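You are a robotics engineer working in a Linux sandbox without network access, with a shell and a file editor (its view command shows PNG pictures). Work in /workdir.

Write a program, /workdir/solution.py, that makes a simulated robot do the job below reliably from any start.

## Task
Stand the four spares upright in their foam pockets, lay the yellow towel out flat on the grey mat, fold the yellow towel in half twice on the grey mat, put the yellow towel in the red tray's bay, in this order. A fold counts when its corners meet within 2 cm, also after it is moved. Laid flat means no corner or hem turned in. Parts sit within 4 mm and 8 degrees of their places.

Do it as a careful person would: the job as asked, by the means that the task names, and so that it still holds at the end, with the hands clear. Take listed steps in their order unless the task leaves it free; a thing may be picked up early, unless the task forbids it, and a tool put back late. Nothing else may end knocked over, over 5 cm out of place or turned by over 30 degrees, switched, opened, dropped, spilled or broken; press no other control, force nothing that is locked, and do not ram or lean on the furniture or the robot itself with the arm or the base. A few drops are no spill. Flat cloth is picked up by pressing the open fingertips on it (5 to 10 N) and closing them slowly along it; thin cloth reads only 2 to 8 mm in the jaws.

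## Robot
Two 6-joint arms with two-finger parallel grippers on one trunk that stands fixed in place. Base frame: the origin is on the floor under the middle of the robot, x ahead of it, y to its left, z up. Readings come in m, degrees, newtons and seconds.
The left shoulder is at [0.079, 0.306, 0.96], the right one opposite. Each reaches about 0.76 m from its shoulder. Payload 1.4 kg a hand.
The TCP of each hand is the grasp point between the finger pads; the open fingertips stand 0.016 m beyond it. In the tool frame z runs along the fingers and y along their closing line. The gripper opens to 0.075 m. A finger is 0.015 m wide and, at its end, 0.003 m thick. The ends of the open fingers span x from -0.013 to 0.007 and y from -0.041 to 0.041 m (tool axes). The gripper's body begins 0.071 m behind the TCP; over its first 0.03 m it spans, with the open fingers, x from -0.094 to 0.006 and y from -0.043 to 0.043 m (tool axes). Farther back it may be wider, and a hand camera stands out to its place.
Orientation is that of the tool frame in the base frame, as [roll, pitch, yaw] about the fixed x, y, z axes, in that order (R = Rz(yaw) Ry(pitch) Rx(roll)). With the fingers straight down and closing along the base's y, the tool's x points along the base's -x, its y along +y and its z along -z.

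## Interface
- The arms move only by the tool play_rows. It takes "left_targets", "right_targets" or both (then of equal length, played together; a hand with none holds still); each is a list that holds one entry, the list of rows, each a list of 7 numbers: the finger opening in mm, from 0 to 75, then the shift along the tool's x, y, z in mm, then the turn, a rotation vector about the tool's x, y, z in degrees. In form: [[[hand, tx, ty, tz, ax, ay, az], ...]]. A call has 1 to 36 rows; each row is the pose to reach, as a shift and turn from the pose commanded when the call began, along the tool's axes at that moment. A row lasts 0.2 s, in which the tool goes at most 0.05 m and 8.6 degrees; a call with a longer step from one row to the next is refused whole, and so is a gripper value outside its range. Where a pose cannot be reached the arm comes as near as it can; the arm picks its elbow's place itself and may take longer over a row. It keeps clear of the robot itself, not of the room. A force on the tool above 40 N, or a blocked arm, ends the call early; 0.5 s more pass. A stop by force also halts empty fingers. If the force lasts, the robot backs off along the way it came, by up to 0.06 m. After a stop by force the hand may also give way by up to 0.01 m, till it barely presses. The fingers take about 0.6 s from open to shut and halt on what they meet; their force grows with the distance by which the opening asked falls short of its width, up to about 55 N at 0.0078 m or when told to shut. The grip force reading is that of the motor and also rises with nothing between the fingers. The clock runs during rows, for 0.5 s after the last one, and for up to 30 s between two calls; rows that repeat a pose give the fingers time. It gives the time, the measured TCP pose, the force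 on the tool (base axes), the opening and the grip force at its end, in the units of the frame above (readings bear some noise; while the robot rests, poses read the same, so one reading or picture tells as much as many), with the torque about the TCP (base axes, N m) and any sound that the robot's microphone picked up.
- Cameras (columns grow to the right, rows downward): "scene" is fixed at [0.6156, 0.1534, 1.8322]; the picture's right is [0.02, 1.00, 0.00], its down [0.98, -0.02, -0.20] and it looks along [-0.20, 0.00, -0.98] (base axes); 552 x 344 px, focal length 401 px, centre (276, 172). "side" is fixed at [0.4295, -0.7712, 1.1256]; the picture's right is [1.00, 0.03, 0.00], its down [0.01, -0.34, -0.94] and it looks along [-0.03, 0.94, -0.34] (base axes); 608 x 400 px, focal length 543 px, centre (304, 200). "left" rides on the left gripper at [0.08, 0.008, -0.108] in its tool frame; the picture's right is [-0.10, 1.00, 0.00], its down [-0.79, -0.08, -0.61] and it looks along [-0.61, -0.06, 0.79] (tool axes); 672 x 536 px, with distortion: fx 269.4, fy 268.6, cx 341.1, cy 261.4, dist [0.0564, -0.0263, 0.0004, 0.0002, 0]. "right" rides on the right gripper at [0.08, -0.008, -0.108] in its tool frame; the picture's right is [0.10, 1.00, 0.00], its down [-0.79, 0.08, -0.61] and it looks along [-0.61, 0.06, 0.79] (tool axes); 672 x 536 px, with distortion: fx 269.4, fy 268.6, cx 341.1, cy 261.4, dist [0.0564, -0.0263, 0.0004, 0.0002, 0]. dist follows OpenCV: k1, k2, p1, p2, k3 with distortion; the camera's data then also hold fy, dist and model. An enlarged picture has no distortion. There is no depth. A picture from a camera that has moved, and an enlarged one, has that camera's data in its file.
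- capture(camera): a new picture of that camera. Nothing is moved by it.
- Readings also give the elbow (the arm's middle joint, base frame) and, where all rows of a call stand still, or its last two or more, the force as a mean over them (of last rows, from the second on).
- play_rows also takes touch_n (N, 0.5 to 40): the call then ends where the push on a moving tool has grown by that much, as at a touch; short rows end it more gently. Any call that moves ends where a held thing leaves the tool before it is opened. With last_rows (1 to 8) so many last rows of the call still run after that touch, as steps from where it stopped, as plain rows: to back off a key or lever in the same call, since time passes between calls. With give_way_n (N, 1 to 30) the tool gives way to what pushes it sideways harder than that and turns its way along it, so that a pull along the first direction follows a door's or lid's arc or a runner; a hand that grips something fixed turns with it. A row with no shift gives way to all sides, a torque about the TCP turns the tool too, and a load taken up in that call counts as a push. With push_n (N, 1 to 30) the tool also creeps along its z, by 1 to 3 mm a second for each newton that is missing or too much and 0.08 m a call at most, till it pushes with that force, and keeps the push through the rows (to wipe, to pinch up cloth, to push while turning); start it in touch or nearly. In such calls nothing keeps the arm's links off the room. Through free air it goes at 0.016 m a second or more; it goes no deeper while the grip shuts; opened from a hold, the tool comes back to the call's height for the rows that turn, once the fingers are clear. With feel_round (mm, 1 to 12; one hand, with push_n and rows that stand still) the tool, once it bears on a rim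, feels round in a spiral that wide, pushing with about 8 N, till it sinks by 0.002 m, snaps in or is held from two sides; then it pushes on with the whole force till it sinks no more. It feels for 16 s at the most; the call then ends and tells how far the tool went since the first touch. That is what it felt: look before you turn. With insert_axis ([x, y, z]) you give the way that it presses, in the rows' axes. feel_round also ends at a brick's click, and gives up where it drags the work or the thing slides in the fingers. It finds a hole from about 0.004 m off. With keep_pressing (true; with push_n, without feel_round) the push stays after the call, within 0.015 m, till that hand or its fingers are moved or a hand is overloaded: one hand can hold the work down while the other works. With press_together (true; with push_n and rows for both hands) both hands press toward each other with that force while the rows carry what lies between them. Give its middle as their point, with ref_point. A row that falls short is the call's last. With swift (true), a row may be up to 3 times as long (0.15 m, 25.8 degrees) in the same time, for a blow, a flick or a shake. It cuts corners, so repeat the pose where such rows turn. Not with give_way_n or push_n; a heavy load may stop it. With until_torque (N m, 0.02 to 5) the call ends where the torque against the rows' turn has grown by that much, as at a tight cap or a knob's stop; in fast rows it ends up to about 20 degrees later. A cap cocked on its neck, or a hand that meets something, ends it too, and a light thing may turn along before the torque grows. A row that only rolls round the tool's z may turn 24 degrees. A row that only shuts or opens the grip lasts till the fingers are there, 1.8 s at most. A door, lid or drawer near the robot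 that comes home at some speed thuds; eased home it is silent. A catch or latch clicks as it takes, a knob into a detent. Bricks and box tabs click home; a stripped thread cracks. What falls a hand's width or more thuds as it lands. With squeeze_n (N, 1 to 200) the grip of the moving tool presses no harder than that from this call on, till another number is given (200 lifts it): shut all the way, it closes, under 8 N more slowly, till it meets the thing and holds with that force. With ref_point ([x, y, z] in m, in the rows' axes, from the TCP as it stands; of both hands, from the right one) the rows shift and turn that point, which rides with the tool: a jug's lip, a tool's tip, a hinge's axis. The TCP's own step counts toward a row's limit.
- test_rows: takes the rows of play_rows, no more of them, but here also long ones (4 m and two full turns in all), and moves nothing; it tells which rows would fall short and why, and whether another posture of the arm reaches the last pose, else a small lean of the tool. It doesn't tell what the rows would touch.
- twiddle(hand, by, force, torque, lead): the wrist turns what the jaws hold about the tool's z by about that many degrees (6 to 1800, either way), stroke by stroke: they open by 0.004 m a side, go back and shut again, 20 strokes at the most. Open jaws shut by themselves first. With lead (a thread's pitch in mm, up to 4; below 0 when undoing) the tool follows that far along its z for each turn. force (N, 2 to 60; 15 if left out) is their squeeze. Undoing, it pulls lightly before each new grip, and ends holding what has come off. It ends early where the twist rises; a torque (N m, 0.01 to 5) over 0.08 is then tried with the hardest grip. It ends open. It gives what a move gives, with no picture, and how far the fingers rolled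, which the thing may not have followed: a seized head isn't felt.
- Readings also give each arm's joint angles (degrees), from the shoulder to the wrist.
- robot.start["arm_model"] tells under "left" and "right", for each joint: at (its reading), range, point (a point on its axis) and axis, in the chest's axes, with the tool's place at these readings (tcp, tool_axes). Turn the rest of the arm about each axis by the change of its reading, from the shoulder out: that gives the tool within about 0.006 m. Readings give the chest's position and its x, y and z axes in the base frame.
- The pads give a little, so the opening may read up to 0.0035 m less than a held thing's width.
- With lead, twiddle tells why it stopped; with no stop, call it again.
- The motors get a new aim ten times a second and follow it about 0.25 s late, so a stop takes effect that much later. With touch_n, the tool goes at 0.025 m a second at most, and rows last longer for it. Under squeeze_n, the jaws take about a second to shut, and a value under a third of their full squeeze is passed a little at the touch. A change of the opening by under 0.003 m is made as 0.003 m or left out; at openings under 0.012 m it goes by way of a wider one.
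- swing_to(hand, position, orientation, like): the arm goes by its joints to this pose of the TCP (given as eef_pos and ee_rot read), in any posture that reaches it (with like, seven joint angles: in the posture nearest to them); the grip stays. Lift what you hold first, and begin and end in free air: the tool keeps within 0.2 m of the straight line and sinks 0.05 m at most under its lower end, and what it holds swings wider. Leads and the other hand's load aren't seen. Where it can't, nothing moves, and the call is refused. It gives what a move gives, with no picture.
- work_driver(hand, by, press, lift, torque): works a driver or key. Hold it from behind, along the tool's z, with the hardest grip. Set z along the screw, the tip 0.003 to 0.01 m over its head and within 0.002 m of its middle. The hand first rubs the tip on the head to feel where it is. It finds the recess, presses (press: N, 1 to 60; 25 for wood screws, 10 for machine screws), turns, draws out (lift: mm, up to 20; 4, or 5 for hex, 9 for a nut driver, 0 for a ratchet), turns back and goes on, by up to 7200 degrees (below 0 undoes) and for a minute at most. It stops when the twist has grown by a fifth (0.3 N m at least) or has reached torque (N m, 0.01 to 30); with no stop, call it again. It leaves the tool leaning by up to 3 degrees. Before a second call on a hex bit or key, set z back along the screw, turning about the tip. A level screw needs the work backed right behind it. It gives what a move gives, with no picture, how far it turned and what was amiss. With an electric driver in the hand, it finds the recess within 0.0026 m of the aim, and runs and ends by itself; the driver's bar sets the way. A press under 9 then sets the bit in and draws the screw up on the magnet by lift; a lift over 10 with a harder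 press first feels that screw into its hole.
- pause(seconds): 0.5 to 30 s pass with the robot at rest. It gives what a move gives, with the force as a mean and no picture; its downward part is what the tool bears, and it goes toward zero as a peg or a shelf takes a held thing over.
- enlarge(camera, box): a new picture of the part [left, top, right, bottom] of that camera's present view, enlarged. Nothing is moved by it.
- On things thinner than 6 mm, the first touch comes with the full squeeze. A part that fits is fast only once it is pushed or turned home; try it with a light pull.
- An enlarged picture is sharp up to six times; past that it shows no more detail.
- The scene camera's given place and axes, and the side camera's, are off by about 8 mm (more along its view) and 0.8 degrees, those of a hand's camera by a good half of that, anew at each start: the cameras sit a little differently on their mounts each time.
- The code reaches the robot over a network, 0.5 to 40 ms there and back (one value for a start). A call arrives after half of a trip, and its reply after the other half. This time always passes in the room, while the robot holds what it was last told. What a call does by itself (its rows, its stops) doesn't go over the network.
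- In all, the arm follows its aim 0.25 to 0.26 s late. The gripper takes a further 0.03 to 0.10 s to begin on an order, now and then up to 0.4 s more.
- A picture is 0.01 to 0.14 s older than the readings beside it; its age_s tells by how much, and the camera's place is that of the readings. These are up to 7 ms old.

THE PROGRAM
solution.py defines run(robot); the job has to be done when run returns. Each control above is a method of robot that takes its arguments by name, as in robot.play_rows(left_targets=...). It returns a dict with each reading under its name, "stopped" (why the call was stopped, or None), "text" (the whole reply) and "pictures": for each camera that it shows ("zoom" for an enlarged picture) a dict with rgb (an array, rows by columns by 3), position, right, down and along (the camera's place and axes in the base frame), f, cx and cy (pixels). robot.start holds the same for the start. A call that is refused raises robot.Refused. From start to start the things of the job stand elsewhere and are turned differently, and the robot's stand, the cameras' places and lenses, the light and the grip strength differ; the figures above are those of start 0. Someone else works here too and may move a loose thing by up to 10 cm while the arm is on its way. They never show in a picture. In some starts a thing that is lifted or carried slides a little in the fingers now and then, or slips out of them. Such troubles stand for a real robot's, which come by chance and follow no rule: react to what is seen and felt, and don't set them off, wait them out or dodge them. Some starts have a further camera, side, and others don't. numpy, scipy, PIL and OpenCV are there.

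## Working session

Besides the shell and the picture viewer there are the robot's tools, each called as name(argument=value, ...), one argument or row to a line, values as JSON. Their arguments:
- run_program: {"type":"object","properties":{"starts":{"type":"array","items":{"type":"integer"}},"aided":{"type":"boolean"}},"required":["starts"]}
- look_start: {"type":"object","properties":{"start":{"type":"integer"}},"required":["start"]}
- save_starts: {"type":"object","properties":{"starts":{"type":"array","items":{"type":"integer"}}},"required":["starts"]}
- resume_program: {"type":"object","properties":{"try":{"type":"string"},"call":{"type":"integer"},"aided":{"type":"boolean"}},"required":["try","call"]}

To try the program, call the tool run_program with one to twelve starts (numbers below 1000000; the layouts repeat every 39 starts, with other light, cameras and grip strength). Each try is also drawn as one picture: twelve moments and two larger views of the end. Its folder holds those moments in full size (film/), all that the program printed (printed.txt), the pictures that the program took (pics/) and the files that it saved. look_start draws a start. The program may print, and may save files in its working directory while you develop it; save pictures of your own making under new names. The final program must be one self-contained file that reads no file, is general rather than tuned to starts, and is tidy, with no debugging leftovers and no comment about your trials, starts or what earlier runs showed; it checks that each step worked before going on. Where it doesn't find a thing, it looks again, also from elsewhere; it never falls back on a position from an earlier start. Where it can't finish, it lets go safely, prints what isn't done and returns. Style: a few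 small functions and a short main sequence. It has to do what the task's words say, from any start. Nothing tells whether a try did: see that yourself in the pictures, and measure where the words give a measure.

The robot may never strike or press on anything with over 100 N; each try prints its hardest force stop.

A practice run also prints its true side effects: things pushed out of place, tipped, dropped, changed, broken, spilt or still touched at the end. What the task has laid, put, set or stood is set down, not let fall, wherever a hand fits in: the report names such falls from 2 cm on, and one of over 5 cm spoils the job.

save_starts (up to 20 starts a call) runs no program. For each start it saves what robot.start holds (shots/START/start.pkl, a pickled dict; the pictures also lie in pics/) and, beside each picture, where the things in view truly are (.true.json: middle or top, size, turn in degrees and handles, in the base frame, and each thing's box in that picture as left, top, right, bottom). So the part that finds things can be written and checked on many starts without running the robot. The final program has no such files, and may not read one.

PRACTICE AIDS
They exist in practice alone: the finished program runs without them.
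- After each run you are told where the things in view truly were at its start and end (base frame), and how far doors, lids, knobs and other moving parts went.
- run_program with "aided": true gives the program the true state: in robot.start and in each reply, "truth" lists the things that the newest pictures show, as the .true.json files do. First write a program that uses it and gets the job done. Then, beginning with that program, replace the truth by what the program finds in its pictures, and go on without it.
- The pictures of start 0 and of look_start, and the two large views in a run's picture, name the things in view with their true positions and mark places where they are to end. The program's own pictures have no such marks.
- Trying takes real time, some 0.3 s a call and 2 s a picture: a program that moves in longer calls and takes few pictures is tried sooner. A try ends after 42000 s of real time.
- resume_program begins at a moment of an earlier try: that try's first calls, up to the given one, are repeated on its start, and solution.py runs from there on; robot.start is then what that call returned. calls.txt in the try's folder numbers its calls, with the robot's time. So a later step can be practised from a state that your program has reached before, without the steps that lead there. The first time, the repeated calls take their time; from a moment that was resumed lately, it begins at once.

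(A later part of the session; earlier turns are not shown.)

View /workdir/v/a.png

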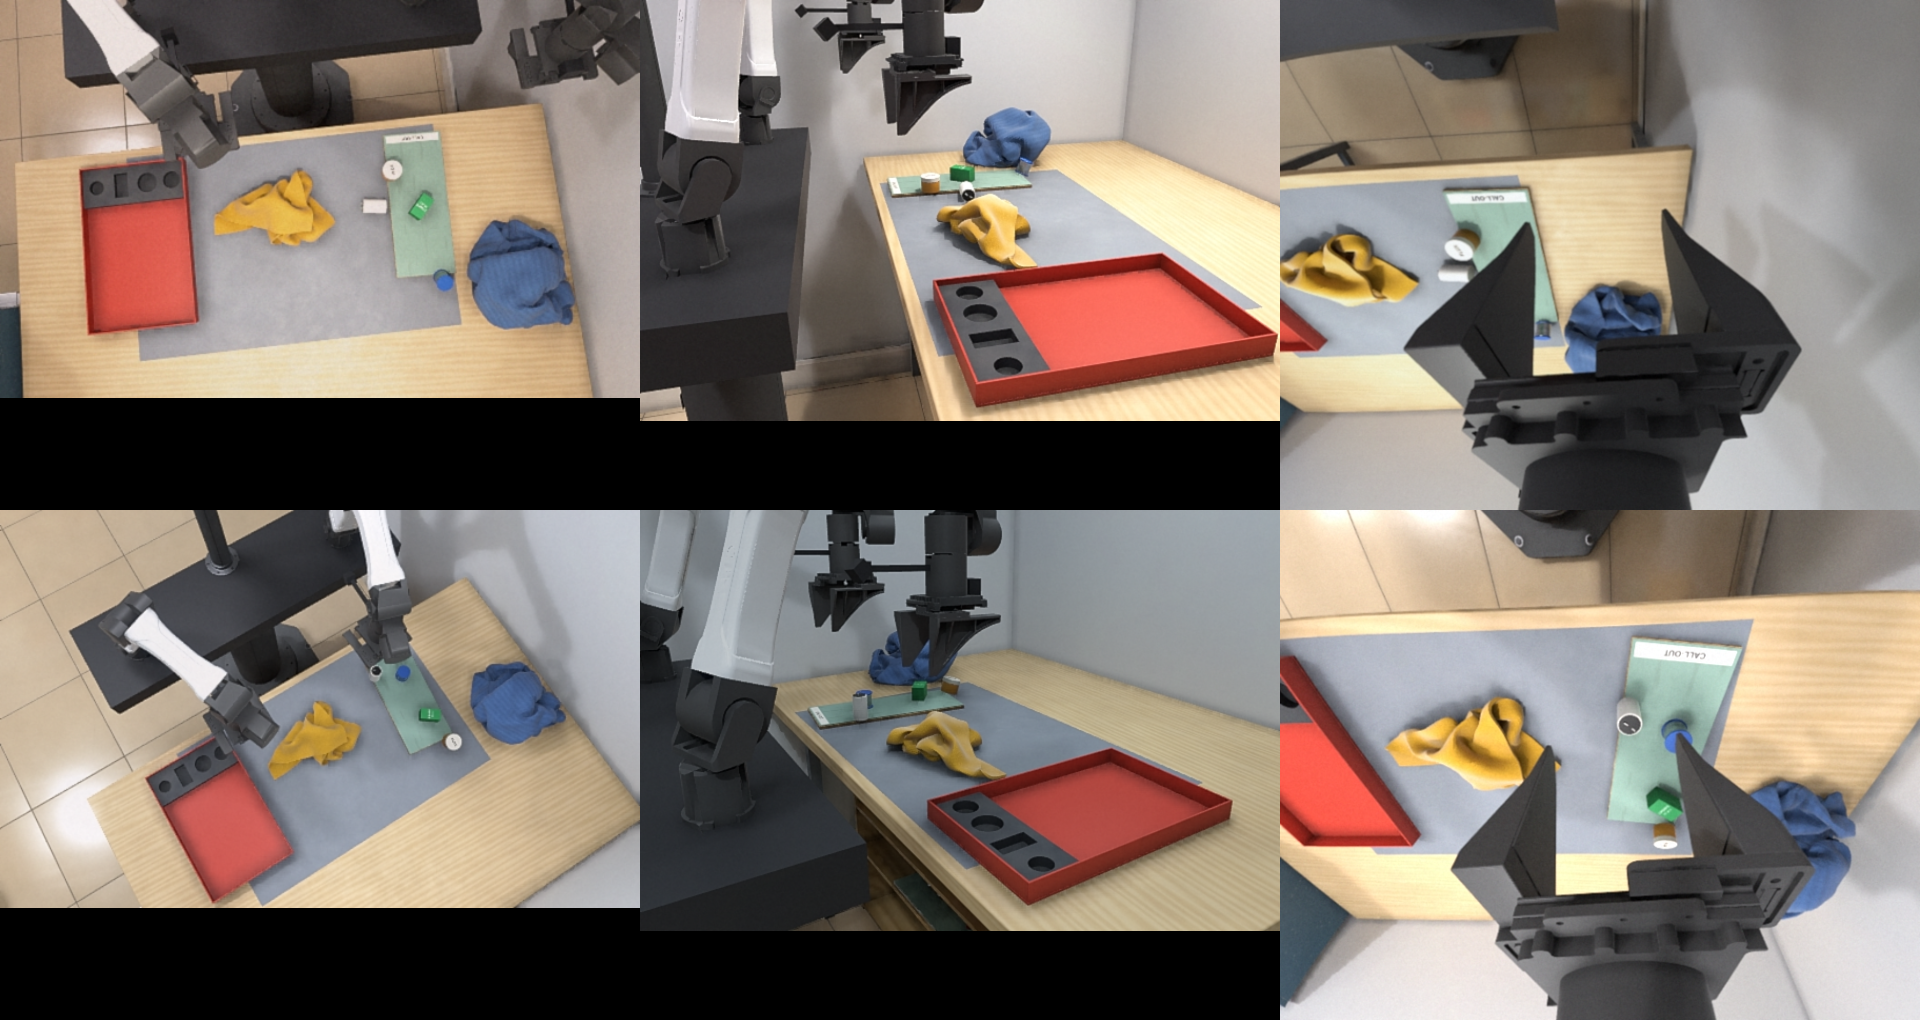

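```bash
cd /workdir; python dev/t5.py 2 13 26 2>&1 | cut -c1-170; cat dev/t46.py; python dev/t46.py 030 2>&1 | cut -c1-200
```

```text
===== 13 [0.54  0.085] [0.4725 0.0947 0.735 ]
TOWEL 0 3.3 box [280. 378.] at [-68.  10.] yaw 1.1 area 1.040
pinch left [-211, 182, 0] [0.9998 0.02   0.    ] 0.0 True 0.0195 pitch 0 lean 6
pinch right [-204, -168, 0] [0.9998 0.02   0.    ] 0.0 True 0.0155 pitch 0 lean 8
FOLD left start [-211, 196, 3] end [-74, 200, 3] b [-70, 194, 0] w 0.008
FOLD right start [-204, -182, 3] end [-66, -178, 3] b [-78, -162, 0] w 0.008
   end tilt [array([-13.,  -1.]), array([-8., 10.])]
TOWEL 0 35.6 box [140. 378.] at [-140.   10.] yaw 1.1 area 0.520
pinch left [-128, -179, 0] [-0.02    0.9998  0.    ] 0.42 True 0.03 pitch 24 lean 11
  COLLIDES left [ 0.3956 -0.0378  0.7219] -0.018
FOLD left start [-128, -179, 3] end [-136, 199, 3] b [-131, 179, 0] w 0.008 shove 0
   end tilt [array([  1., -54.]), array([ 0., -0.])]
TOWEL 0 66.0 box [140. 190.] at [-140.  104.] yaw 1.1 area 0.261
   end tilt [array([-0.,  0.]), array([ 0., -0.])]
TOWEL 0 86.3 box [190. 140.] at [-113. -105.] yaw 1.1 area 0.261
pinch right [-209, -65, 0] [0.9998 0.02   0.    ] 0.0 True 0.04 pitch 0 lean 15
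   end tilt [array([ 0., -0.]), array([15.,  0.])]
time 117.1
===== 26 [ 0.54  -0.015] [0.4725 0.0095 0.735 ]
  UNREACHED left [0.1124 0.5138 0.98  ] 0.06
TOWEL 0 3.1 box [280. 378.] at [-68.  24.] yaw 1.1 area 1.040
pinch left [-211, 197, 0] [0.9998 0.02   0.    ] 0.0 True 0.0195 pitch 0 lean 6
pinch right [-204, -153, 0] [0.9998 0.02   0.    ] 0.0 True 0.0155 pitch 0 lean 8
FOLD left start [-211, 211, 3] end [-74, 215, 3] b [-70, 208, 0] w 0.008
FOLD right start [-204, -167, 3] end [-66, -163, 3] b [-78, -147, 0] w 0.008
   end tilt [array([-11.,  -4.]), array([-11.,   4.])]
  UNREACHED left [0.1124 0.5138 0.98  ] 0.06
TOWEL 0 36.2 box [140. 378.] at [-140.   24.] yaw 1.1 area 0.520
END the towel's hem cannot be reached
  UNREACHED left [0.1124 0.5138 0.98  ] 0.06
TOWEL 0 37.5 box [140. 190.] at [-140.  118.] yaw 1.1 area 0.261
   end tilt [array([-0., -0.]), array([ 0., -0.])]
  UNREACHED left [0.1124 0.5138 0.98  ] 0.06
TOWEL 0 59.0 box [190. 140.] at [-113. -105.] yaw 1.1 area 0.261
pinch right [-209, -65, 0] [0.9998 0.02   0.    ] 0.0 True 0.04 pitch 0 lean 15
   end tilt [array([-0.,  0.]), array([15.,  0.])]
time 89.8
# corner offsets (B,C,D relative to A) in the bundle's own frame, per step
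import sys,re,glob,ast,itertools,numpy as np
def rot(a): return np.array([[np.cos(a),-np.sin(a)],[np.sin(a),np.cos(a)]])
for f in sorted(sum([glob.glob(f'runs/{r}_*/log.txt') for r in sys.argv[1:]],[])):
    step=None; order=None; out=[]; seen=set()
    for l in open(f):
        if l.startswith('STEP'): step=l.split()[1]; done=False; t=l.split()[2]
        m=re.search(r'(\[\[.*?\]\])',l) if l.startswith(('TOWEL','GLANCE')) else None
        if not m or step in (None,'spread_towel'): continue
        C=np.array(ast.literal_eval(m[1]),float); tag='end' if l.startswith('TOWEL') else ' '.join(l[7:].split(' [')[0].split()[:-1])
        if step=='fold_away':
            if tag=='drawn':
                far=np.argsort(C[:,2])[:2]; near=np.argsort(C[:,2])[2:]
                order=[max(far,key=lambda i:C[i,1]),max(near,key=lambda i:C[i,1]),min(near,key=lambda i:C[i,1]),min(far,key=lambda i:C[i,1])]
            if tag=='end' and order:
                A,B,Cc,D=C[order]; yaw=np.arctan2(*(A-D)[[1,0]])-np.pi/2; R=rot(yaw); A0=A
                print(f.split('/')[1],t,'fold1 B-A',((B-A)[:2]@R).round(),'C-D',((Cc-D)[:2]@R).round(),'yaw',round(np.degrees(yaw)))
            continue
        if not order or tag not in ('placed','let go','end','closed'): continue
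        A,B,Cc,D=C[order]
        if step in('stow',) or step=='turn_bundle' and tag=='end': R=rot(np.pi/2)
        s=[((p-A)[:2]@R).round().astype(int).tolist() for p in (B,Cc,D)]; sp=max(np.linalg.norm((a-b)[:2]) for a,b in itertools.combinations(C,2))
        if step=='fold_across' and tag=='closed': print('     closed C-D',((Cc-D)[:2]@R).round(), l.split(']]')[1].strip(), 'D',D); continue
        print(f"     {step[:6]:6} {tag:7} B,C,D {str(s):38} z {C[order][:,2].astype(int)} spread {sp:.0f}",'A moved '+str(((A-A0)[:2]@R).round()) if step=='fold_across' else '')
030_start11 421.8 fold1 B-A [-9. 13.] C-D [ 3. 11.] yaw -2
030_start11 674.8 fold1 B-A [-2.  8.] C-D [-3.  4.] yaw 1
030_start14 267.3 fold1 B-A [-2.  6.] C-D [-1.  9.] yaw -1
     closed C-D [4. 8.] {'left': ([-15, -139, 6], 0.0044)} D [  36. -165.    8.]
     fold_a placed  B,C,D [[-2, 6], [-1, 5], [-8, -16]]          z [ 3  9 23 38] spread 23 A moved [-1.  5.]
     fold_a let go  B,C,D [[-2, 5], [2, 5], [-1, -7]]            z [ 3  8 15 24] spread 12 A moved [-4.  8.]
     fold_a end     B,C,D [[-2, 5], [2, 5], [-1, -7]]            z [ 3  8 15 24] spread 12 A moved [-4.  8.]
030_start14 596.2 fold1 B-A [-3.  7.] C-D [-2.  7.] yaw 0
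     closed C-D [-1.  2.] {'left': ([-10, -132, 5], 0.0059)} D [  44. -142.   15.]
     fold_a placed  B,C,D [[-3, 5], [-3, 6], [-2, -4]]           z [ 5 12 18 23] spread 10 A moved [-2.  5.]
     fold_a let go  B,C,D [[-2, 5], [3, 6], [5, -6]]             z [ 5 12 17 21] spread 13 A moved [-5.  6.]
     fold_a end     B,C,D [[-2, 5], [3, 6], [5, -6]]             z [ 5 12 17 21] spread 13 A moved [-5.  6.]
030_start15 475.2 fold1 B-A [-6.  7.] C-D [-4. 10.] yaw -1
     closed C-D [9. 8.] {'left': ([-135, -126, 7], 0.006)} D [ -92. -149.    3.]
     fold_a placed  B,C,D [[-7, 7], [-2, 6], [-39, -24]]         z [ 6 13 22 58] spread 48 A moved [-1.  1.]
     fold_a let go  B,C,D [[-7, 6], [-2, 6], [-10, -4]]          z [ 5 12 18 31] spread 13 A moved [-1.  2.]
     fold_a end     B,C,D [[-7, 6], [-2, 6], [-10, -4]]          z [ 5 12 18 31] spread 13 A moved [-1.  2.]
     turn_b end     B,C,D [[-5, 6], [0, 6], [-6, 0]]             z [ 4  9 15 22] spread 8 
     stow   closed  B,C,D [[1, -7], [5, -3], [-3, -7]]           z [ 6 12 22 44] spread 9 
     stow   placed  B,C,D [[-1, -9], [6, 7], [-2, 14]]           z [20 18 35 54] spread 23 
     stow   end     B,C,D [[-6, 18], [2, 20], [-1, 16]]          z [ 7  7 12 25] spread 20 
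030_start18 390.5 fold1 B-A [-1.  2.] C-D [24. 16.] yaw 0
030_start20 309.1 fold1 B-A [-1.  4.] C-D [-2.  8.] yaw -1
     closed C-D [2. 1.] {'left': ([-118, -122, 7], 0.0062)} D [ -61. -140.   14.]
     fold_a placed  B,C,D [[-3, 3], [4, 9], [-3, 2]]             z [ 6 12 31 47] spread 10 A moved [ 0. -4.]
     fold_a let go  B,C,D [[-2, 3], [5, 13], [12, 5]]            z [ 3  9 14 15] spread 14 A moved [ 0. -4.]
     fold_a end     B,C,D [[-2, 3], [5, 13], [12, 5]]            z [ 3  9 14 15] spread 14 A moved [ 0. -4.]
     turn_b end     B,C,D [[-5, 4], [4, 14], [15, 6]]            z [ 4  6 12 15] spread 20 
     stow   closed  B,C,D [[-4, 4], [-2, 11], [14, 11]]          z [13 23 37 46] spread 19 
     stow   placed  B,C,D [[-5, 7], [-4, 18], [13, 22]]          z [18 26 38 46] spread 26 
     stow   end     B,C,D [[-2, 6], [-1, 24], [17, 17]]          z [ 7 12 12 16] spread 24 
030_start24 474.6 fold1 B-A [-13.  13.] C-D [5. 8.] yaw -2
030_start25 165.9 fold1 B-A [-63.  98.] C-D [78.  2.] yaw -37
030_start25 357.3 fold1 B-A [-2.  5.] C-D [1. 7.] yaw -2
     closed C-D [ 2. 10.] {'left': ([-91, -152, 6], 0.0068)} D [ -42. -163.   16.]
     fold_a placed  B,C,D [[-2, 2], [4, -1], [-2, -29]]          z [ 3 10 28 42] spread 31 A moved [-6.  3.]
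     fold_a let go  B,C,D [[-3, 3], [8, 7], [4, -7]]             z [ 3  8 13 25] spread 15 A moved [-6.  3.]
     fold_a end     B,C,D [[-3, 3], [8, 7], [4, -7]]             z [ 3  8 13 25] spread 15 A moved [-6.  3.]
     turn_b end     B,C,D [[-2, 4], [9, 9], [5, -4]]             z [ 3  8 12 22] spread 14 
     stow   closed  B,C,D [[6, -8], [9, -2], [4, -6]]            z [12 21 35 35] spread 10 
     stow   placed  B,C,D [[5, -5], [10, 6], [4, 2]]             z [12 22 34 35] spread 12 
     stow   end     B,C,D [[-2, 2], [10, 16], [9, 9]]            z [ 7 12 11 25] spread 19 
030_start25 690.0 fold1 B-A [-6. 12.] C-D [-2.  9.] yaw -1
030_start46 614.0 fold1 B-A [-6.  4.] C-D [-2. 11.] yaw -2
     fold_a end     B,C,D [[-5, 4], [-1, -362], [2, -374]]       z [ 5 11 18  3] spread 378 A moved [0. 0.]
     fold_a end     B,C,D [[-5, 4], [0, -361], [3, -373]]        z [ 5 11 18  3] spread 377 A moved [0. 0.]
     fold_a end     B,C,D [[-5, 4], [0, -361], [4, -372]]        z [ 5 11 18  3] spread 376 A moved [0. 0.]
030_start8 364.8 fold1 B-A [1. 4.] C-D [-3.  7.] yaw -1
     closed C-D [5. 7.] {'left': ([-100, -127, 6], 0.006)} D [ -54. -153.    4.]
     fold_a placed  B,C,D [[1, 4], [2, -3], [-23, -30]]          z [ 4 10 30 56] spread 42 A moved [-2.  3.]
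     fold_a let go  B,C,D [[1, 5], [3, 6], [1, -6]]              z [ 4 10 16 24] spread 12 A moved [-2.  3.]
     fold_a end     B,C,D [[1, 5], [3, 6], [1, -6]]              z [ 4 10 16 24] spread 12 A moved [-2.  3.]
     turn_b end     B,C,D [[1, 4], [4, 5], [4, -5]]              z [ 3  9 15 21] spread 10 
     stow   closed  B,C,D [[2, 2], [4, 5], [3, 3]]               z [15 27 37 41] spread 6 
     stow   placed  B,C,D [[2, 6], [5, 13], [4, 12]]             z [16 27 37 41] spread 14 
     stow   end     B,C,D [[-2, 4], [2, 17], [0, 15]]            z [ 7 12 17 23] spread 17 
```

```bash
cd /workdir; cat dev/exp_stow.py; for r in 011 012 013 014 015 016 017 018 019 020 021 022 023 024 025 026 027 028 029; do ls -d runs/${r}_* 2>/dev/null | wc -l | tr '\n' ' '; done; echo; for v in 012 013 015 017 018 021 023 025; do echo "== $v"; grep -h -A3 "^def stow" dev/src_$v/*.py | sed -n 2p; done
```

```text
def probe_stack(rig,box):
    arm=rig.arm['right']; arm.opening=0.0
    for tag,p,t in (('mat',box.point(0.0,-0.11),0.0),('stack',box.point(0.03,-0.02),0.012)):
        pose=(at_height(p,TABLE+t),hand_down(np.cross(Z,unit(at_height(p-arm.base,0)))))
        rig.travel({'right':raised(pose,0.025)},height=0.80); rig.move({'right':pose},step=0.008)
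        q=arm.true.solve(pose,arm.q,arm.true.safe); out=[]
        for f in (1.5,4,8):
            rig.play({'right':[q]*2},None,{'right':-f*Z}); out.append((f,round((arm.pose[0][2]-TABLE)*1000,1),arm.force[2]))
        note('PROBE',tag,out); rig.lift(['right'],0.035,step=0.02)

def staged_close(rig,pinch,stops,press,drag,extra=0.0):
    arm=rig.arm[pinch.hand]; h=pinch.hand; lower=min(0,(arm.pose[0]-pinch.pose()[0])[2])-0.0015
    def q(w):
        p,R=raised(pinch.pose(w),lower); return arm.true.solve((p+extra*(pinch.opening-max(w,0.014))*pinch.inward,R),arm.q,arm.true.safe)
    rig.play({h:[q(pinch.opening)]*3},None,{h:np.array([0.5,0.9,1])[:,None]*-press*Z}); rig.look(h); glance(rig,'pressed')
    w0=pinch.opening
    for w1 in stops:
        widths=np.linspace(w0,max(w1,0.014),int((w0-max(w1,0.014))/0.004)+2)[1:]
        if w1==0: widths=np.r_[widths,0,0,0]
        rig.play({h:[q(w) for w in widths]},{h:widths},{h:-press*Z+drag*pinch.inward}); w0=w1
        if w1==0: rig.grip([h],0.0,squeeze_n=200)
        p,R=arm.pose; tips=[p+s*arm.width/2*R[:,1] for s in (-1,1)]; tips.sort(key=lambda t:t@pinch.inward)
        note('TIPS',arm.width,[(round((t-pinch.hem)@pinch.inward*1000,1),round((t[2]-TABLE)*1000,1)) for t in tips])
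        rig.look(h); glance(rig,'closing')

def exp_stow(rig,outline,E):
    arm,box,bay=rig.arm['right'],outline.box(),rig.bench.bay
    ahead,left,_=box.axes.T
    if E.get('probe'): probe_stack(rig,box)
    corner=outline.tip(left-ahead); P['loose']=E['loose']
    if E.get('diag'):
        inward=unit(ahead-left); hem=corner
    else:
        inward=ahead; hem=outline.nearest(corner-E['inset']*left)
    pinch=Pinch(rig,'right',hem,inward,camera=E['camera']*left,layers=4,tab=E['tab'],steady=True,scoop=E['scoop'])
    note('pinch',pinch.cost,np.degrees([pinch.pitch,pinch.lean]),pinch.opening); arm.opening=pinch.opening
    rig.travel({'right':raised(pinch.pose(),0.06)},squeeze_n=200); pinch.check(rig.look('right'))
    rig.move({'right':raised(pinch.pose(),0.025)},step=0.025); rig.move({'right':pinch.pose()},step=0.007)
    staged_close(rig,pinch,E['stops'],E['press'],E['drag'],E.get('extra',0))
    p=arm.pose[0]; R=hand_down(pinch.closing); length=BUNDLE[1]-E['tab']+0.02; w=arm.width
    def pose(place,back,up,spin=np.eye(3),lean=0.0): return place+(spin@inward*back+up*Z)*length,spin@leaning(R,inward,lean)
    carry(rig,{'right':(p+0.025*Z+0.005*inward,pinch.pose(w)[1])},step=0.012); rig.look('right'); glance(rig,'up')
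    if E.get('short'): return
    spin=turn(Z*(bay.yaw-box.yaw)); goal=bay.point(E['goal'],0.01)+spin@at_height(pinch.pose(w)[0]-box.centre,0)+(pinch.pose(w)[0][2]-TABLE)*Z
    carry(rig,{'right':[pose(p,*k) for k in P['lifting']]},step=0.025)
    carry(rig,{'right':pose(goal,P['laying'][0][0],P['lifting'][-1][1],spin)},step=0.025); rig.look('right'); glance(rig,'hanging')
    carry(rig,{'right':[pose(goal,*k,spin,E['lean']*(1-k[0])) for k in P['laying']]},step=0.02); rig.look('right'); glance(rig,'placed')
    let_go(rig,{'right':-spin@inward}); rig.look('right'); glance(rig,'left')
    rig.park(); o=Outline(rig.overview(bay.centre,0.2)); report(rig,o); is_folded(o,BUNDLE); note('STOW outside',bay.outside(o.points).max())
4 8 12 1 12 6 12 12 1 1 1 1 1 12 0 12 12 0 0 
== 012
    """Takes the folded towel by its near edge and lays it in the bay."""
== 013
    """Takes the folded towel by its near edge and lays it in the bay."""
== 015
    """Takes the folded towel by its near edge and lays it in the bay."""
== 017
    """Takes the folded towel by its hems and lays it in the bay."""
== 018
    """Takes the folded towel by its spine, and lays it in the bay with its loose hems at the far end."""
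== 021
    """Pinches up a ridge of the folded towel at its loose corners, and lays the towel in the bay."""
== 023
    """Takes the folded towel by its four loose corners, hangs it over the bay and lays it in."""
== 025
    """Takes the folded towel by its four loose corners, hangs it over the bay and lays it in."""
```

```bash
cd /workdir; ls; wc -l src/*.py; cat src/a_base.py src/b_sight.py
```

```text
dev
mont.py
pics
runs
shots
solution.py
src
start0
v
   130 src/a_base.py
   230 src/b_sight.py
   378 src/c_arm.py
    64 src/d_room.py
   222 src/e_spare_sight.py
   140 src/f_spare_plans.py
   275 src/g_spare_moves.py
   103 src/h_outline.py
   217 src/i_cloth.py
   183 src/j_towel.py
   110 src/k_folds.py
    96 src/l_main.py
  2148 total
"""Stands four spares in their foam pockets, then spreads, folds and stows the yellow towel."""
import contextlib
import copy
import functools
import itertools

import cv2
import numpy as np
from scipy import ndimage
from scipy.optimize import lsq_linear
from scipy.spatial.transform import Rotation
import pickle, time  #dbg
LOG = []  #dbg
def note(*words):  #dbg
    if not LOG: LOG.append(open('log.txt', 'a', buffering=1)); np.set_printoptions(precision=4, suppress=True, linewidth=220)  #dbg
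    print(*words, file=LOG[0])  #dbg

HANDS = ("left", "right")
SIDE, OTHER = {"left": 1, "right": -1}, {"left": "right", "right": "left"}
X, Y, Z = np.eye(3)

# Sizes in metres.
TABLE, TABLE_SIZE, TABLE_SHIFT = 0.735, (0.58, 1.2), 0.05
MAT_SIZE = (0.45, 0.70)
TRAY_SIZE, TRAY_RIM = (0.36, 0.23), TABLE + 0.030
BAY_SIZE, BAY_SHIFT, BAY_FLOOR = (0.27, 0.224), 0.042, TABLE + 0.004
FOAM_SIZE, FOAM_SHIFT, FOAM_TOP, POCKET_FLOOR = (0.084, 0.224), -0.135, TABLE + 0.020, TABLE + 0.006
BOARD_SIZE, BOARD_TOP = (0.32, 0.13), TABLE + 0.009
DECK_SIZE, DECK_TOP, TRAVEL = (0.35, 0.88), 0.865, 0.91
FINGERTIP = 0.016

PATIENCE = 1000  # seconds after which the towel is not begun anew


class Trouble(Exception):
    """A step could not be done."""


# ---------------------------------------------------------------- geometry

def norm(v):
    return float(np.linalg.norm(v))


def first(items):
    return items[0]


def unit(v):
    return np.asarray(v, float) / max(norm(v), 1e-9)


def turn(vector):
    return cv2.Rodrigues(np.asarray(vector, float))[0]


def angle_of(R):
    return Rotation.from_matrix(R).as_rotvec()


def aligned(a, b):
    """The least turn that brings direction a to direction b."""
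    return turn(unit(np.cross(a, b)) * np.arctan2(norm(np.cross(a, b)), a @ b))


def heading(yaw):
    return np.array([np.cos(yaw), np.sin(yaw), 0.0])


def bearing(v):
    return float(np.arctan2(v[1], v[0]))


def at_height(p, z):
    return np.array([p[0], p[1], z], float)


def tilt(axis):
    return float(np.arccos(np.clip(axis[2], -1, 1)))


def compose(a, b):
    """Pose b, which is given in the frame of pose a, in the base frame."""
    return a[0] + a[1] @ b[0], a[1] @ b[1]


def inverse(pose):
    return -pose[1].T @ pose[0], pose[1].T


def placed(pose, points):
    return pose[0] + points @ pose[1].T


def raised(pose, height):
    return pose[0] + height * Z, pose[1]


def shifted(pose, change, pivot):
    """A pose moved by change[:3] and turned about the pivot by change[3:]."""
    Q = turn(change[3:])
    return pivot + change[:3] + Q @ (pose[0] - pivot), Q @ pose[1]


def hand_down(closing, pitch=0.0):
    """The tool with its fingers down and closing along a level line, pitched about that line."""
    y = unit(at_height(closing, 0))
    return turn(-y * pitch) @ np.c_[np.cross(y, -Z), y, -Z]


class Rect:
    """A level rectangle; its first axis points along yaw."""

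    def __init__(self, centre, yaw, size):
        self.centre, self.yaw, self.size = np.array(centre, float), yaw, np.array(size, float)
        self.axes = turn(Z * yaw)
        self.pose = self.centre, self.axes

    def point(self, a, b, up=0.0):
        return self.centre + self.axes @ [a, b, up]

    def local(self, points):
        return (np.asarray(points) - self.centre) @ self.axes

    def outside(self, points):
        """How far points lie beyond the outline; negative inside."""
        return (np.abs(self.local(points)[..., :2]) - self.size / 2).max(-1)

    def corners(self):
        return np.array([self.point(*self.size * signs / 2) for signs in ((-1, -1), (1, -1), (1, 1), (-1, 1))])


# ---------------------------------------------------------------- pictures

GREY, DARK, WHITE, WOOD, RED, PALE, YELLOW, AMBER, GREEN, NAVY, BLUE, UNSEEN = (1 << i for i in range(12))
DULL, ANY = GREY | DARK | WHITE, UNSEEN - 1


class View:
    """A picture with its camera, and a colour class for each pixel."""

    def __init__(self, picture, pose=None):
        self.picture, self.rgb = picture, picture["rgb"].astype(np.float32)
        self.pose = pose or self.stated_pose(picture)
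        self.focal = np.array([picture["f"], picture.get("fy", picture["f"])])
        self.middle = np.array([picture["cx"], picture["cy"]]) - 0.5
        self.dist = np.array(picture.get("dist", np.zeros(5)), float)
        self.limit = np.array(self.rgb.shape[1::-1]) - 1

    @staticmethod
    def stated_pose(picture):
        u, _, v = np.linalg.svd(np.c_[picture["right"], picture["down"], picture["along"]])
        return np.array(picture["position"], float), u @ v

    def project(self, points, pose=None):
        eye, R = pose or self.pose
        P = (np.asarray(points, float) - eye) @ R
        flat = np.clip(P[..., :2] / np.maximum(P[..., 2:], 1e-6), -3, 3)
        x, y = flat[..., 0], flat[..., 1]
        r = np.minimum(x * x + y * y, 2.8)
        k1, k2, p1, p2, _ = self.dist
        g = 1 + k1 * r + k2 * r * r
        bent = [x * g + 2 * p1 * x * y + p2 * (r + 2 * x * x), y * g + p1 * (r + 2 * y * y) + 2 * p2 * x * y]
        return np.stack(bent, -1) * self.focal + self.middle

    def rays(self, pixels):
        K = np.array([[self.focal[0], 0, self.middle[0]], [0, self.focal[1], self.middle[1]], [0, 0, 1]])
        flat = cv2.undistortPoints(np.asarray(pixels, float).reshape(-1, 1, 2), K, self.dist).reshape(-1, 2)
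        return np.c_[flat, np.ones(len(flat))] @ self.pose[1].T

    def on_level(self, pixels, z):
        rays = self.rays(pixels)
        return self.pose[0] + rays * ((z - self.pose[0][2]) / rays[:, 2])[:, None]

    def holds(self, pixels, margin=0):
        return ((pixels >= margin) & (pixels <= self.limit - margin)).all(-1)

    def sample(self, image, pixels):
        at = np.asarray(pixels, np.float32)
        grid = at.reshape(-1, at.shape[-2], 2)
        values = cv2.remap(image, grid[..., 0], grid[..., 1], cv2.INTER_LINEAR, borderMode=cv2.BORDER_REPLICATE)
        return values.reshape(at.shape[:-1] + image.shape[2:])

    def classes_at(self, pixels):
        i = np.clip(np.rint(pixels), 0, self.limit).astype(int)
        return np.where(self.holds(pixels), self.classes[i[..., 1], i[..., 0]], UNSEEN)

    def share(self, rect, colours):
        """How much of a rectangle shows in these colours."""
        points = placed(rect.pose, level_grid(0 * Z, rect.size, 0.005))
        return np.mean(self.classes_at(self.project(points)) & colours > 0)

    def tones(self):
        light = np.log(cv2.GaussianBlur(self.rgb, (0, 0), 0.8) + 4)
        return np.dstack([light[..., 0] - light[..., 1], light[..., 2] - light[..., 1], light[..., 1]])

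    def find_grey(self, centre, size):
        """The tone of the mat, which is sought in a square round the centre."""
        pixels = self.project(level_grid(centre, (size, size), 0.016).reshape(-1, 3))
        seen = self.sample(self.tones(), pixels)[self.holds(pixels)]
        seen = seen[(np.abs(seen[:, 0] + 0.06) < 0.15) & (seen[:, 1] > -0.08) & (seen[:, 1] < 0.4)]
        if len(seen) < 10:
            raise Trouble("the mat is not in view")
        return np.median(seen[seen[:, 2] > np.percentile(seen[:, 2], 90) - 0.45], 0)

    def classify(self, grey):
        """Sorts the pixels by their colour relative to that of the mat."""
        self.grey, self.tone = grey, self.tones() - np.float32(grey)
        red, blue, bright = self.tone.transpose(2, 0, 1)
        rules = {RED: (red > 0.5) & (blue > -0.5) & (bright + red > -1.2), YELLOW: (blue < -0.6) & (red > 0.05),
                 AMBER: (blue < -0.47) & (red > 0.25), GREEN: (red < -0.45) & (blue < -0.25),
                 BLUE: (blue > 0.3) & (blue + 0.55 * red > 0.21) | (blue > 0.42),
                 NAVY: (blue > 0.18) & (red < -0.13), DARK: bright < -0.8, PALE: (red < -0.06) & (blue < -0.05),
                 WOOD: (blue < -0.19) & (red > 0.04), WHITE: (blue < 0.25 * (bright - 0.3).clip(-0.2)) & (red < 0.14)}
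        self.classes = np.select(list(rules.values()), list(rules), GREY).astype(np.int16)
        return self

    def edge_offsets(self, pixels, normals, inner, outer, reach):
        """How far along each normal the picture changes from the inner colours to the outer ones.

        Where the outer colours include the inner ones, it has to get brighter."""
        steps = np.arange(-reach - 4, reach + 5)
        probes = pixels[:, None] + steps[None, :, None] * normals[:, None]
        classes, colours = self.classes_at(probes), self.sample(self.rgb, probes)
        before, after = classes & inner[:, None] > 0, classes & outer[:, None] > 0
        slope = np.zeros(classes.shape)
        slope[:, 1:-1] = np.linalg.norm(colours[:, 2:] - colours[:, :-2], axis=2)
        score = slope / (1 + (steps / (0.7 * reach + 1)) ** 2)
        score[:, 4:-4] *= before[:, 1:-7] & before[:, 2:-6] & after[:, 6:-2] & after[:, 7:-1]
        score[:, 1:-1] *= (inner & ~outer > 0)[:, None] | (colours[:, 2:, 1] > colours[:, :-2, 1])
        rows, peak = np.arange(len(pixels)), score[:, 4:-4].argmax(1) + 4
        a, b, c = (slope[rows, peak + k] for k in (-1, 0, 1))
        return steps[peak] + np.clip(0.5 * (a - c) / np.minimum(a - 2 * b + c, -1e-3), -1, 1), score[rows, peak] > 3


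def level_grid(centre, size, step):
    a, b = (np.arange(-s / 2, s / 2 + 1e-6, step) for s in size)
    return centre + np.stack(np.meshgrid(a, b, [0], indexing="ij"), -1)[:, :, 0]


def outline(rect, inner, outer, eye=None, heights=(TABLE,) * 4, step=0.008):
    """Edge samples of a rectangle: rows of point, step to the next, inner and outer colours.

    With an eye, the sides that face it are taken at these heights."""
    rows, corners = [], rect.corners()
    for a, b, height in zip(corners, np.roll(corners, -1, 0), heights):
        points = np.linspace(a, b, round(norm(b - a) / step + 0.1))[1:-1]
        if eye is not None and (eye - a) @ np.cross(b - a, Z) > 0:
            points[:, 2] = height
        rows.append(np.c_[points, np.tile([*(points[1] - points[0]), inner, outer], (len(points), 1))])
    return np.vstack(rows)


def tray_edges(tray, eye, step=0.008):
    foam = Rect(at_height(tray.point(FOAM_SHIFT, 0), FOAM_TOP), tray.yaw, FOAM_SIZE)
    return np.vstack([outline(tray, RED, DULL | WOOD, eye, step=step),
                      outline(foam, DULL, RED, eye, (TRAY_RIM, BAY_FLOOR, TRAY_RIM, TRAY_RIM), step)])


def fit_edges(view, model, prior, reaches):
    """Finds the parameters with which model(parameters), a camera pose and edge samples, fits the view.

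    Returns them with their covariance and the indices of the samples that agree."""
    x, stiffness = np.zeros(len(prior)), np.linalg.inv(prior)
    for reach in reaches:
        pose, edges = model(x)
        pixels = view.project(edges[:, :3], pose)
        along = view.project(edges[:, :3] + 0.1 * edges[:, 3:6], pose) - pixels
        normals = along[:, ::-1] * [-1, 1] / np.linalg.norm(along, axis=1, keepdims=True).clip(1e-9)
        offsets, found = view.edge_offsets(pixels, normals, *edges[:, 6:].T.astype(int), reach)
        nudged = (model(x + d) for d in np.eye(len(x)) * 1e-6)
        moves = [((view.project(e[:, :3], p) - pixels) * normals).sum(1) / 1e-6 for p, e in nudged]
        misfit, J, step = -offsets[found], np.transpose(moves)[found], np.zeros(len(x))
        for share in (0.5, 0.35, 0.25, 0.18, 0.18):
            error, scale = misfit + J @ step, max(0.6, reach * share)
            weight = 1 / (2 * scale * (1 + (error / scale) ** 2)) ** 2
            H = J.T @ (J * weight[:, None]) + stiffness
            step -= np.linalg.solve(H, J.T @ (weight * error) + stiffness @ (x + step))
        x = x + step
    return x, np.linalg.inv(H), np.flatnonzero(found)[np.abs(misfit + J @ step) < 0.4 * reach]


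def spread(*sigmas):
    return np.diag(np.hstack(sigmas).astype(float) ** 2)


def find_rect(view, size, z, own, around):
    """The rectangle of this size, in front of the robot, that best holds its own colours within the others."""
    step, rim = 0.005, 7
    centre = np.array([0.45, 0.1, z])
    cells = np.rint(np.array(size) / step).astype(int)
    best = -np.inf, None
    for yaw in np.radians(np.arange(-60, 61, 3)):
        grid = centre + level_grid(np.zeros(3), (1.4, 1.4), step) @ turn(Z * yaw).T
        classes = view.classes_at(view.project(grid))
        score = ((classes & own > 0).astype(np.float32) - (classes & around > 0)) * (grid[..., 0] > 0.17)
        inside, ringed = (cv2.boxFilter(score, -1, tuple((cells + k)[::-1].tolist()), normalize=False,
                                        borderType=cv2.BORDER_CONSTANT) for k in (0, 2 * rim))
        total = inside - (ringed - inside).clip(0) - 0.7 * (ringed - inside).clip(max=0)
        peak = np.unravel_index(total.argmax(), total.shape)
        if total[peak] > best[0]:
            best = total[peak], Rect(grid[peak], yaw, size)
    return best[1]


class Bench:
    """Where the mat, the tray and the board lie, and where the scene camera truly is."""

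    def __init__(self, picture):
        view = View(picture)
        view.classify(view.find_grey([0.45, 0.1, TABLE], 0.5))
        self.mat = find_rect(view, MAT_SIZE, TABLE, GREY, WOOD)
        self.grey = view.classify(view.find_grey(self.mat.centre, 0.42)).grey
        self.eye = view.pose
        self.find_loose(view)
        self.refine(view, camera=1.0)

    def follow(self, view):
        """Finds the tray and the board anew if a scene view no longer shows them where they were."""
        strange = (view.share(self.bay, WOOD | GREY) > 0.1, view.share(self.board, WOOD | GREY) > 0.15,
                   view.share(self.foam, RED | WOOD) > 0.15)
        if any(strange):
            note("MOVED", strange)  #dbg
            self.find_loose(view)
        self.refine(view, camera=0.01)

    def find_loose(self, view):
        bay = find_rect(view, np.add(BAY_SIZE, 0.006), TRAY_RIM - 0.012, RED, DULL | WOOD)
        self.tray = Rect(at_height(bay.point(-BAY_SHIFT, 0), TRAY_RIM), bay.yaw, TRAY_SIZE)
        self.board = find_rect(view, BOARD_SIZE, BOARD_TOP, PALE, GREY | WOOD)

    @property
    def table(self):
        return Rect(self.mat.point(TABLE_SHIFT, 0), self.mat.yaw, TABLE_SIZE)

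    @property
    def foam(self):
        return Rect(at_height(self.tray.point(FOAM_SHIFT, 0), FOAM_TOP), self.tray.yaw, FOAM_SIZE)

    @property
    def bay(self):
        return Rect(at_height(self.tray.point(BAY_SHIFT, 0), BAY_FLOOR), self.tray.yaw, BAY_SIZE)

    def edges(self, eye, rects=None):
        mat, tray, board = rects or (self.mat, self.tray, self.board)
        return np.vstack([outline(mat, DULL, WOOD), outline(board, PALE | WHITE, GREY | DARK | WOOD),
                          tray_edges(tray, eye)])

    def refine(self, view, camera):
        def guess(x):
            rects = [Rect(r.centre + [a, b, 0], r.yaw + c, r.size)
                     for r, (a, b, c) in zip((self.mat, self.tray, self.board), x[6:].reshape(3, 3))]
            return shifted(self.eye, x[:6], self.eye[0]), rects

        def model(x):
            pose, rects = guess(x)
            return pose, self.edges(self.eye[0], rects)

        prior = spread([0.01 * camera] * 3, [0.014 * camera] * 3, [0.02, 0.02, 0.05] * 3)
        self.eye, (self.mat, self.tray, self.board) = guess(fit_edges(view, model, prior, (12, 8, 5, 3, 3))[0])
```

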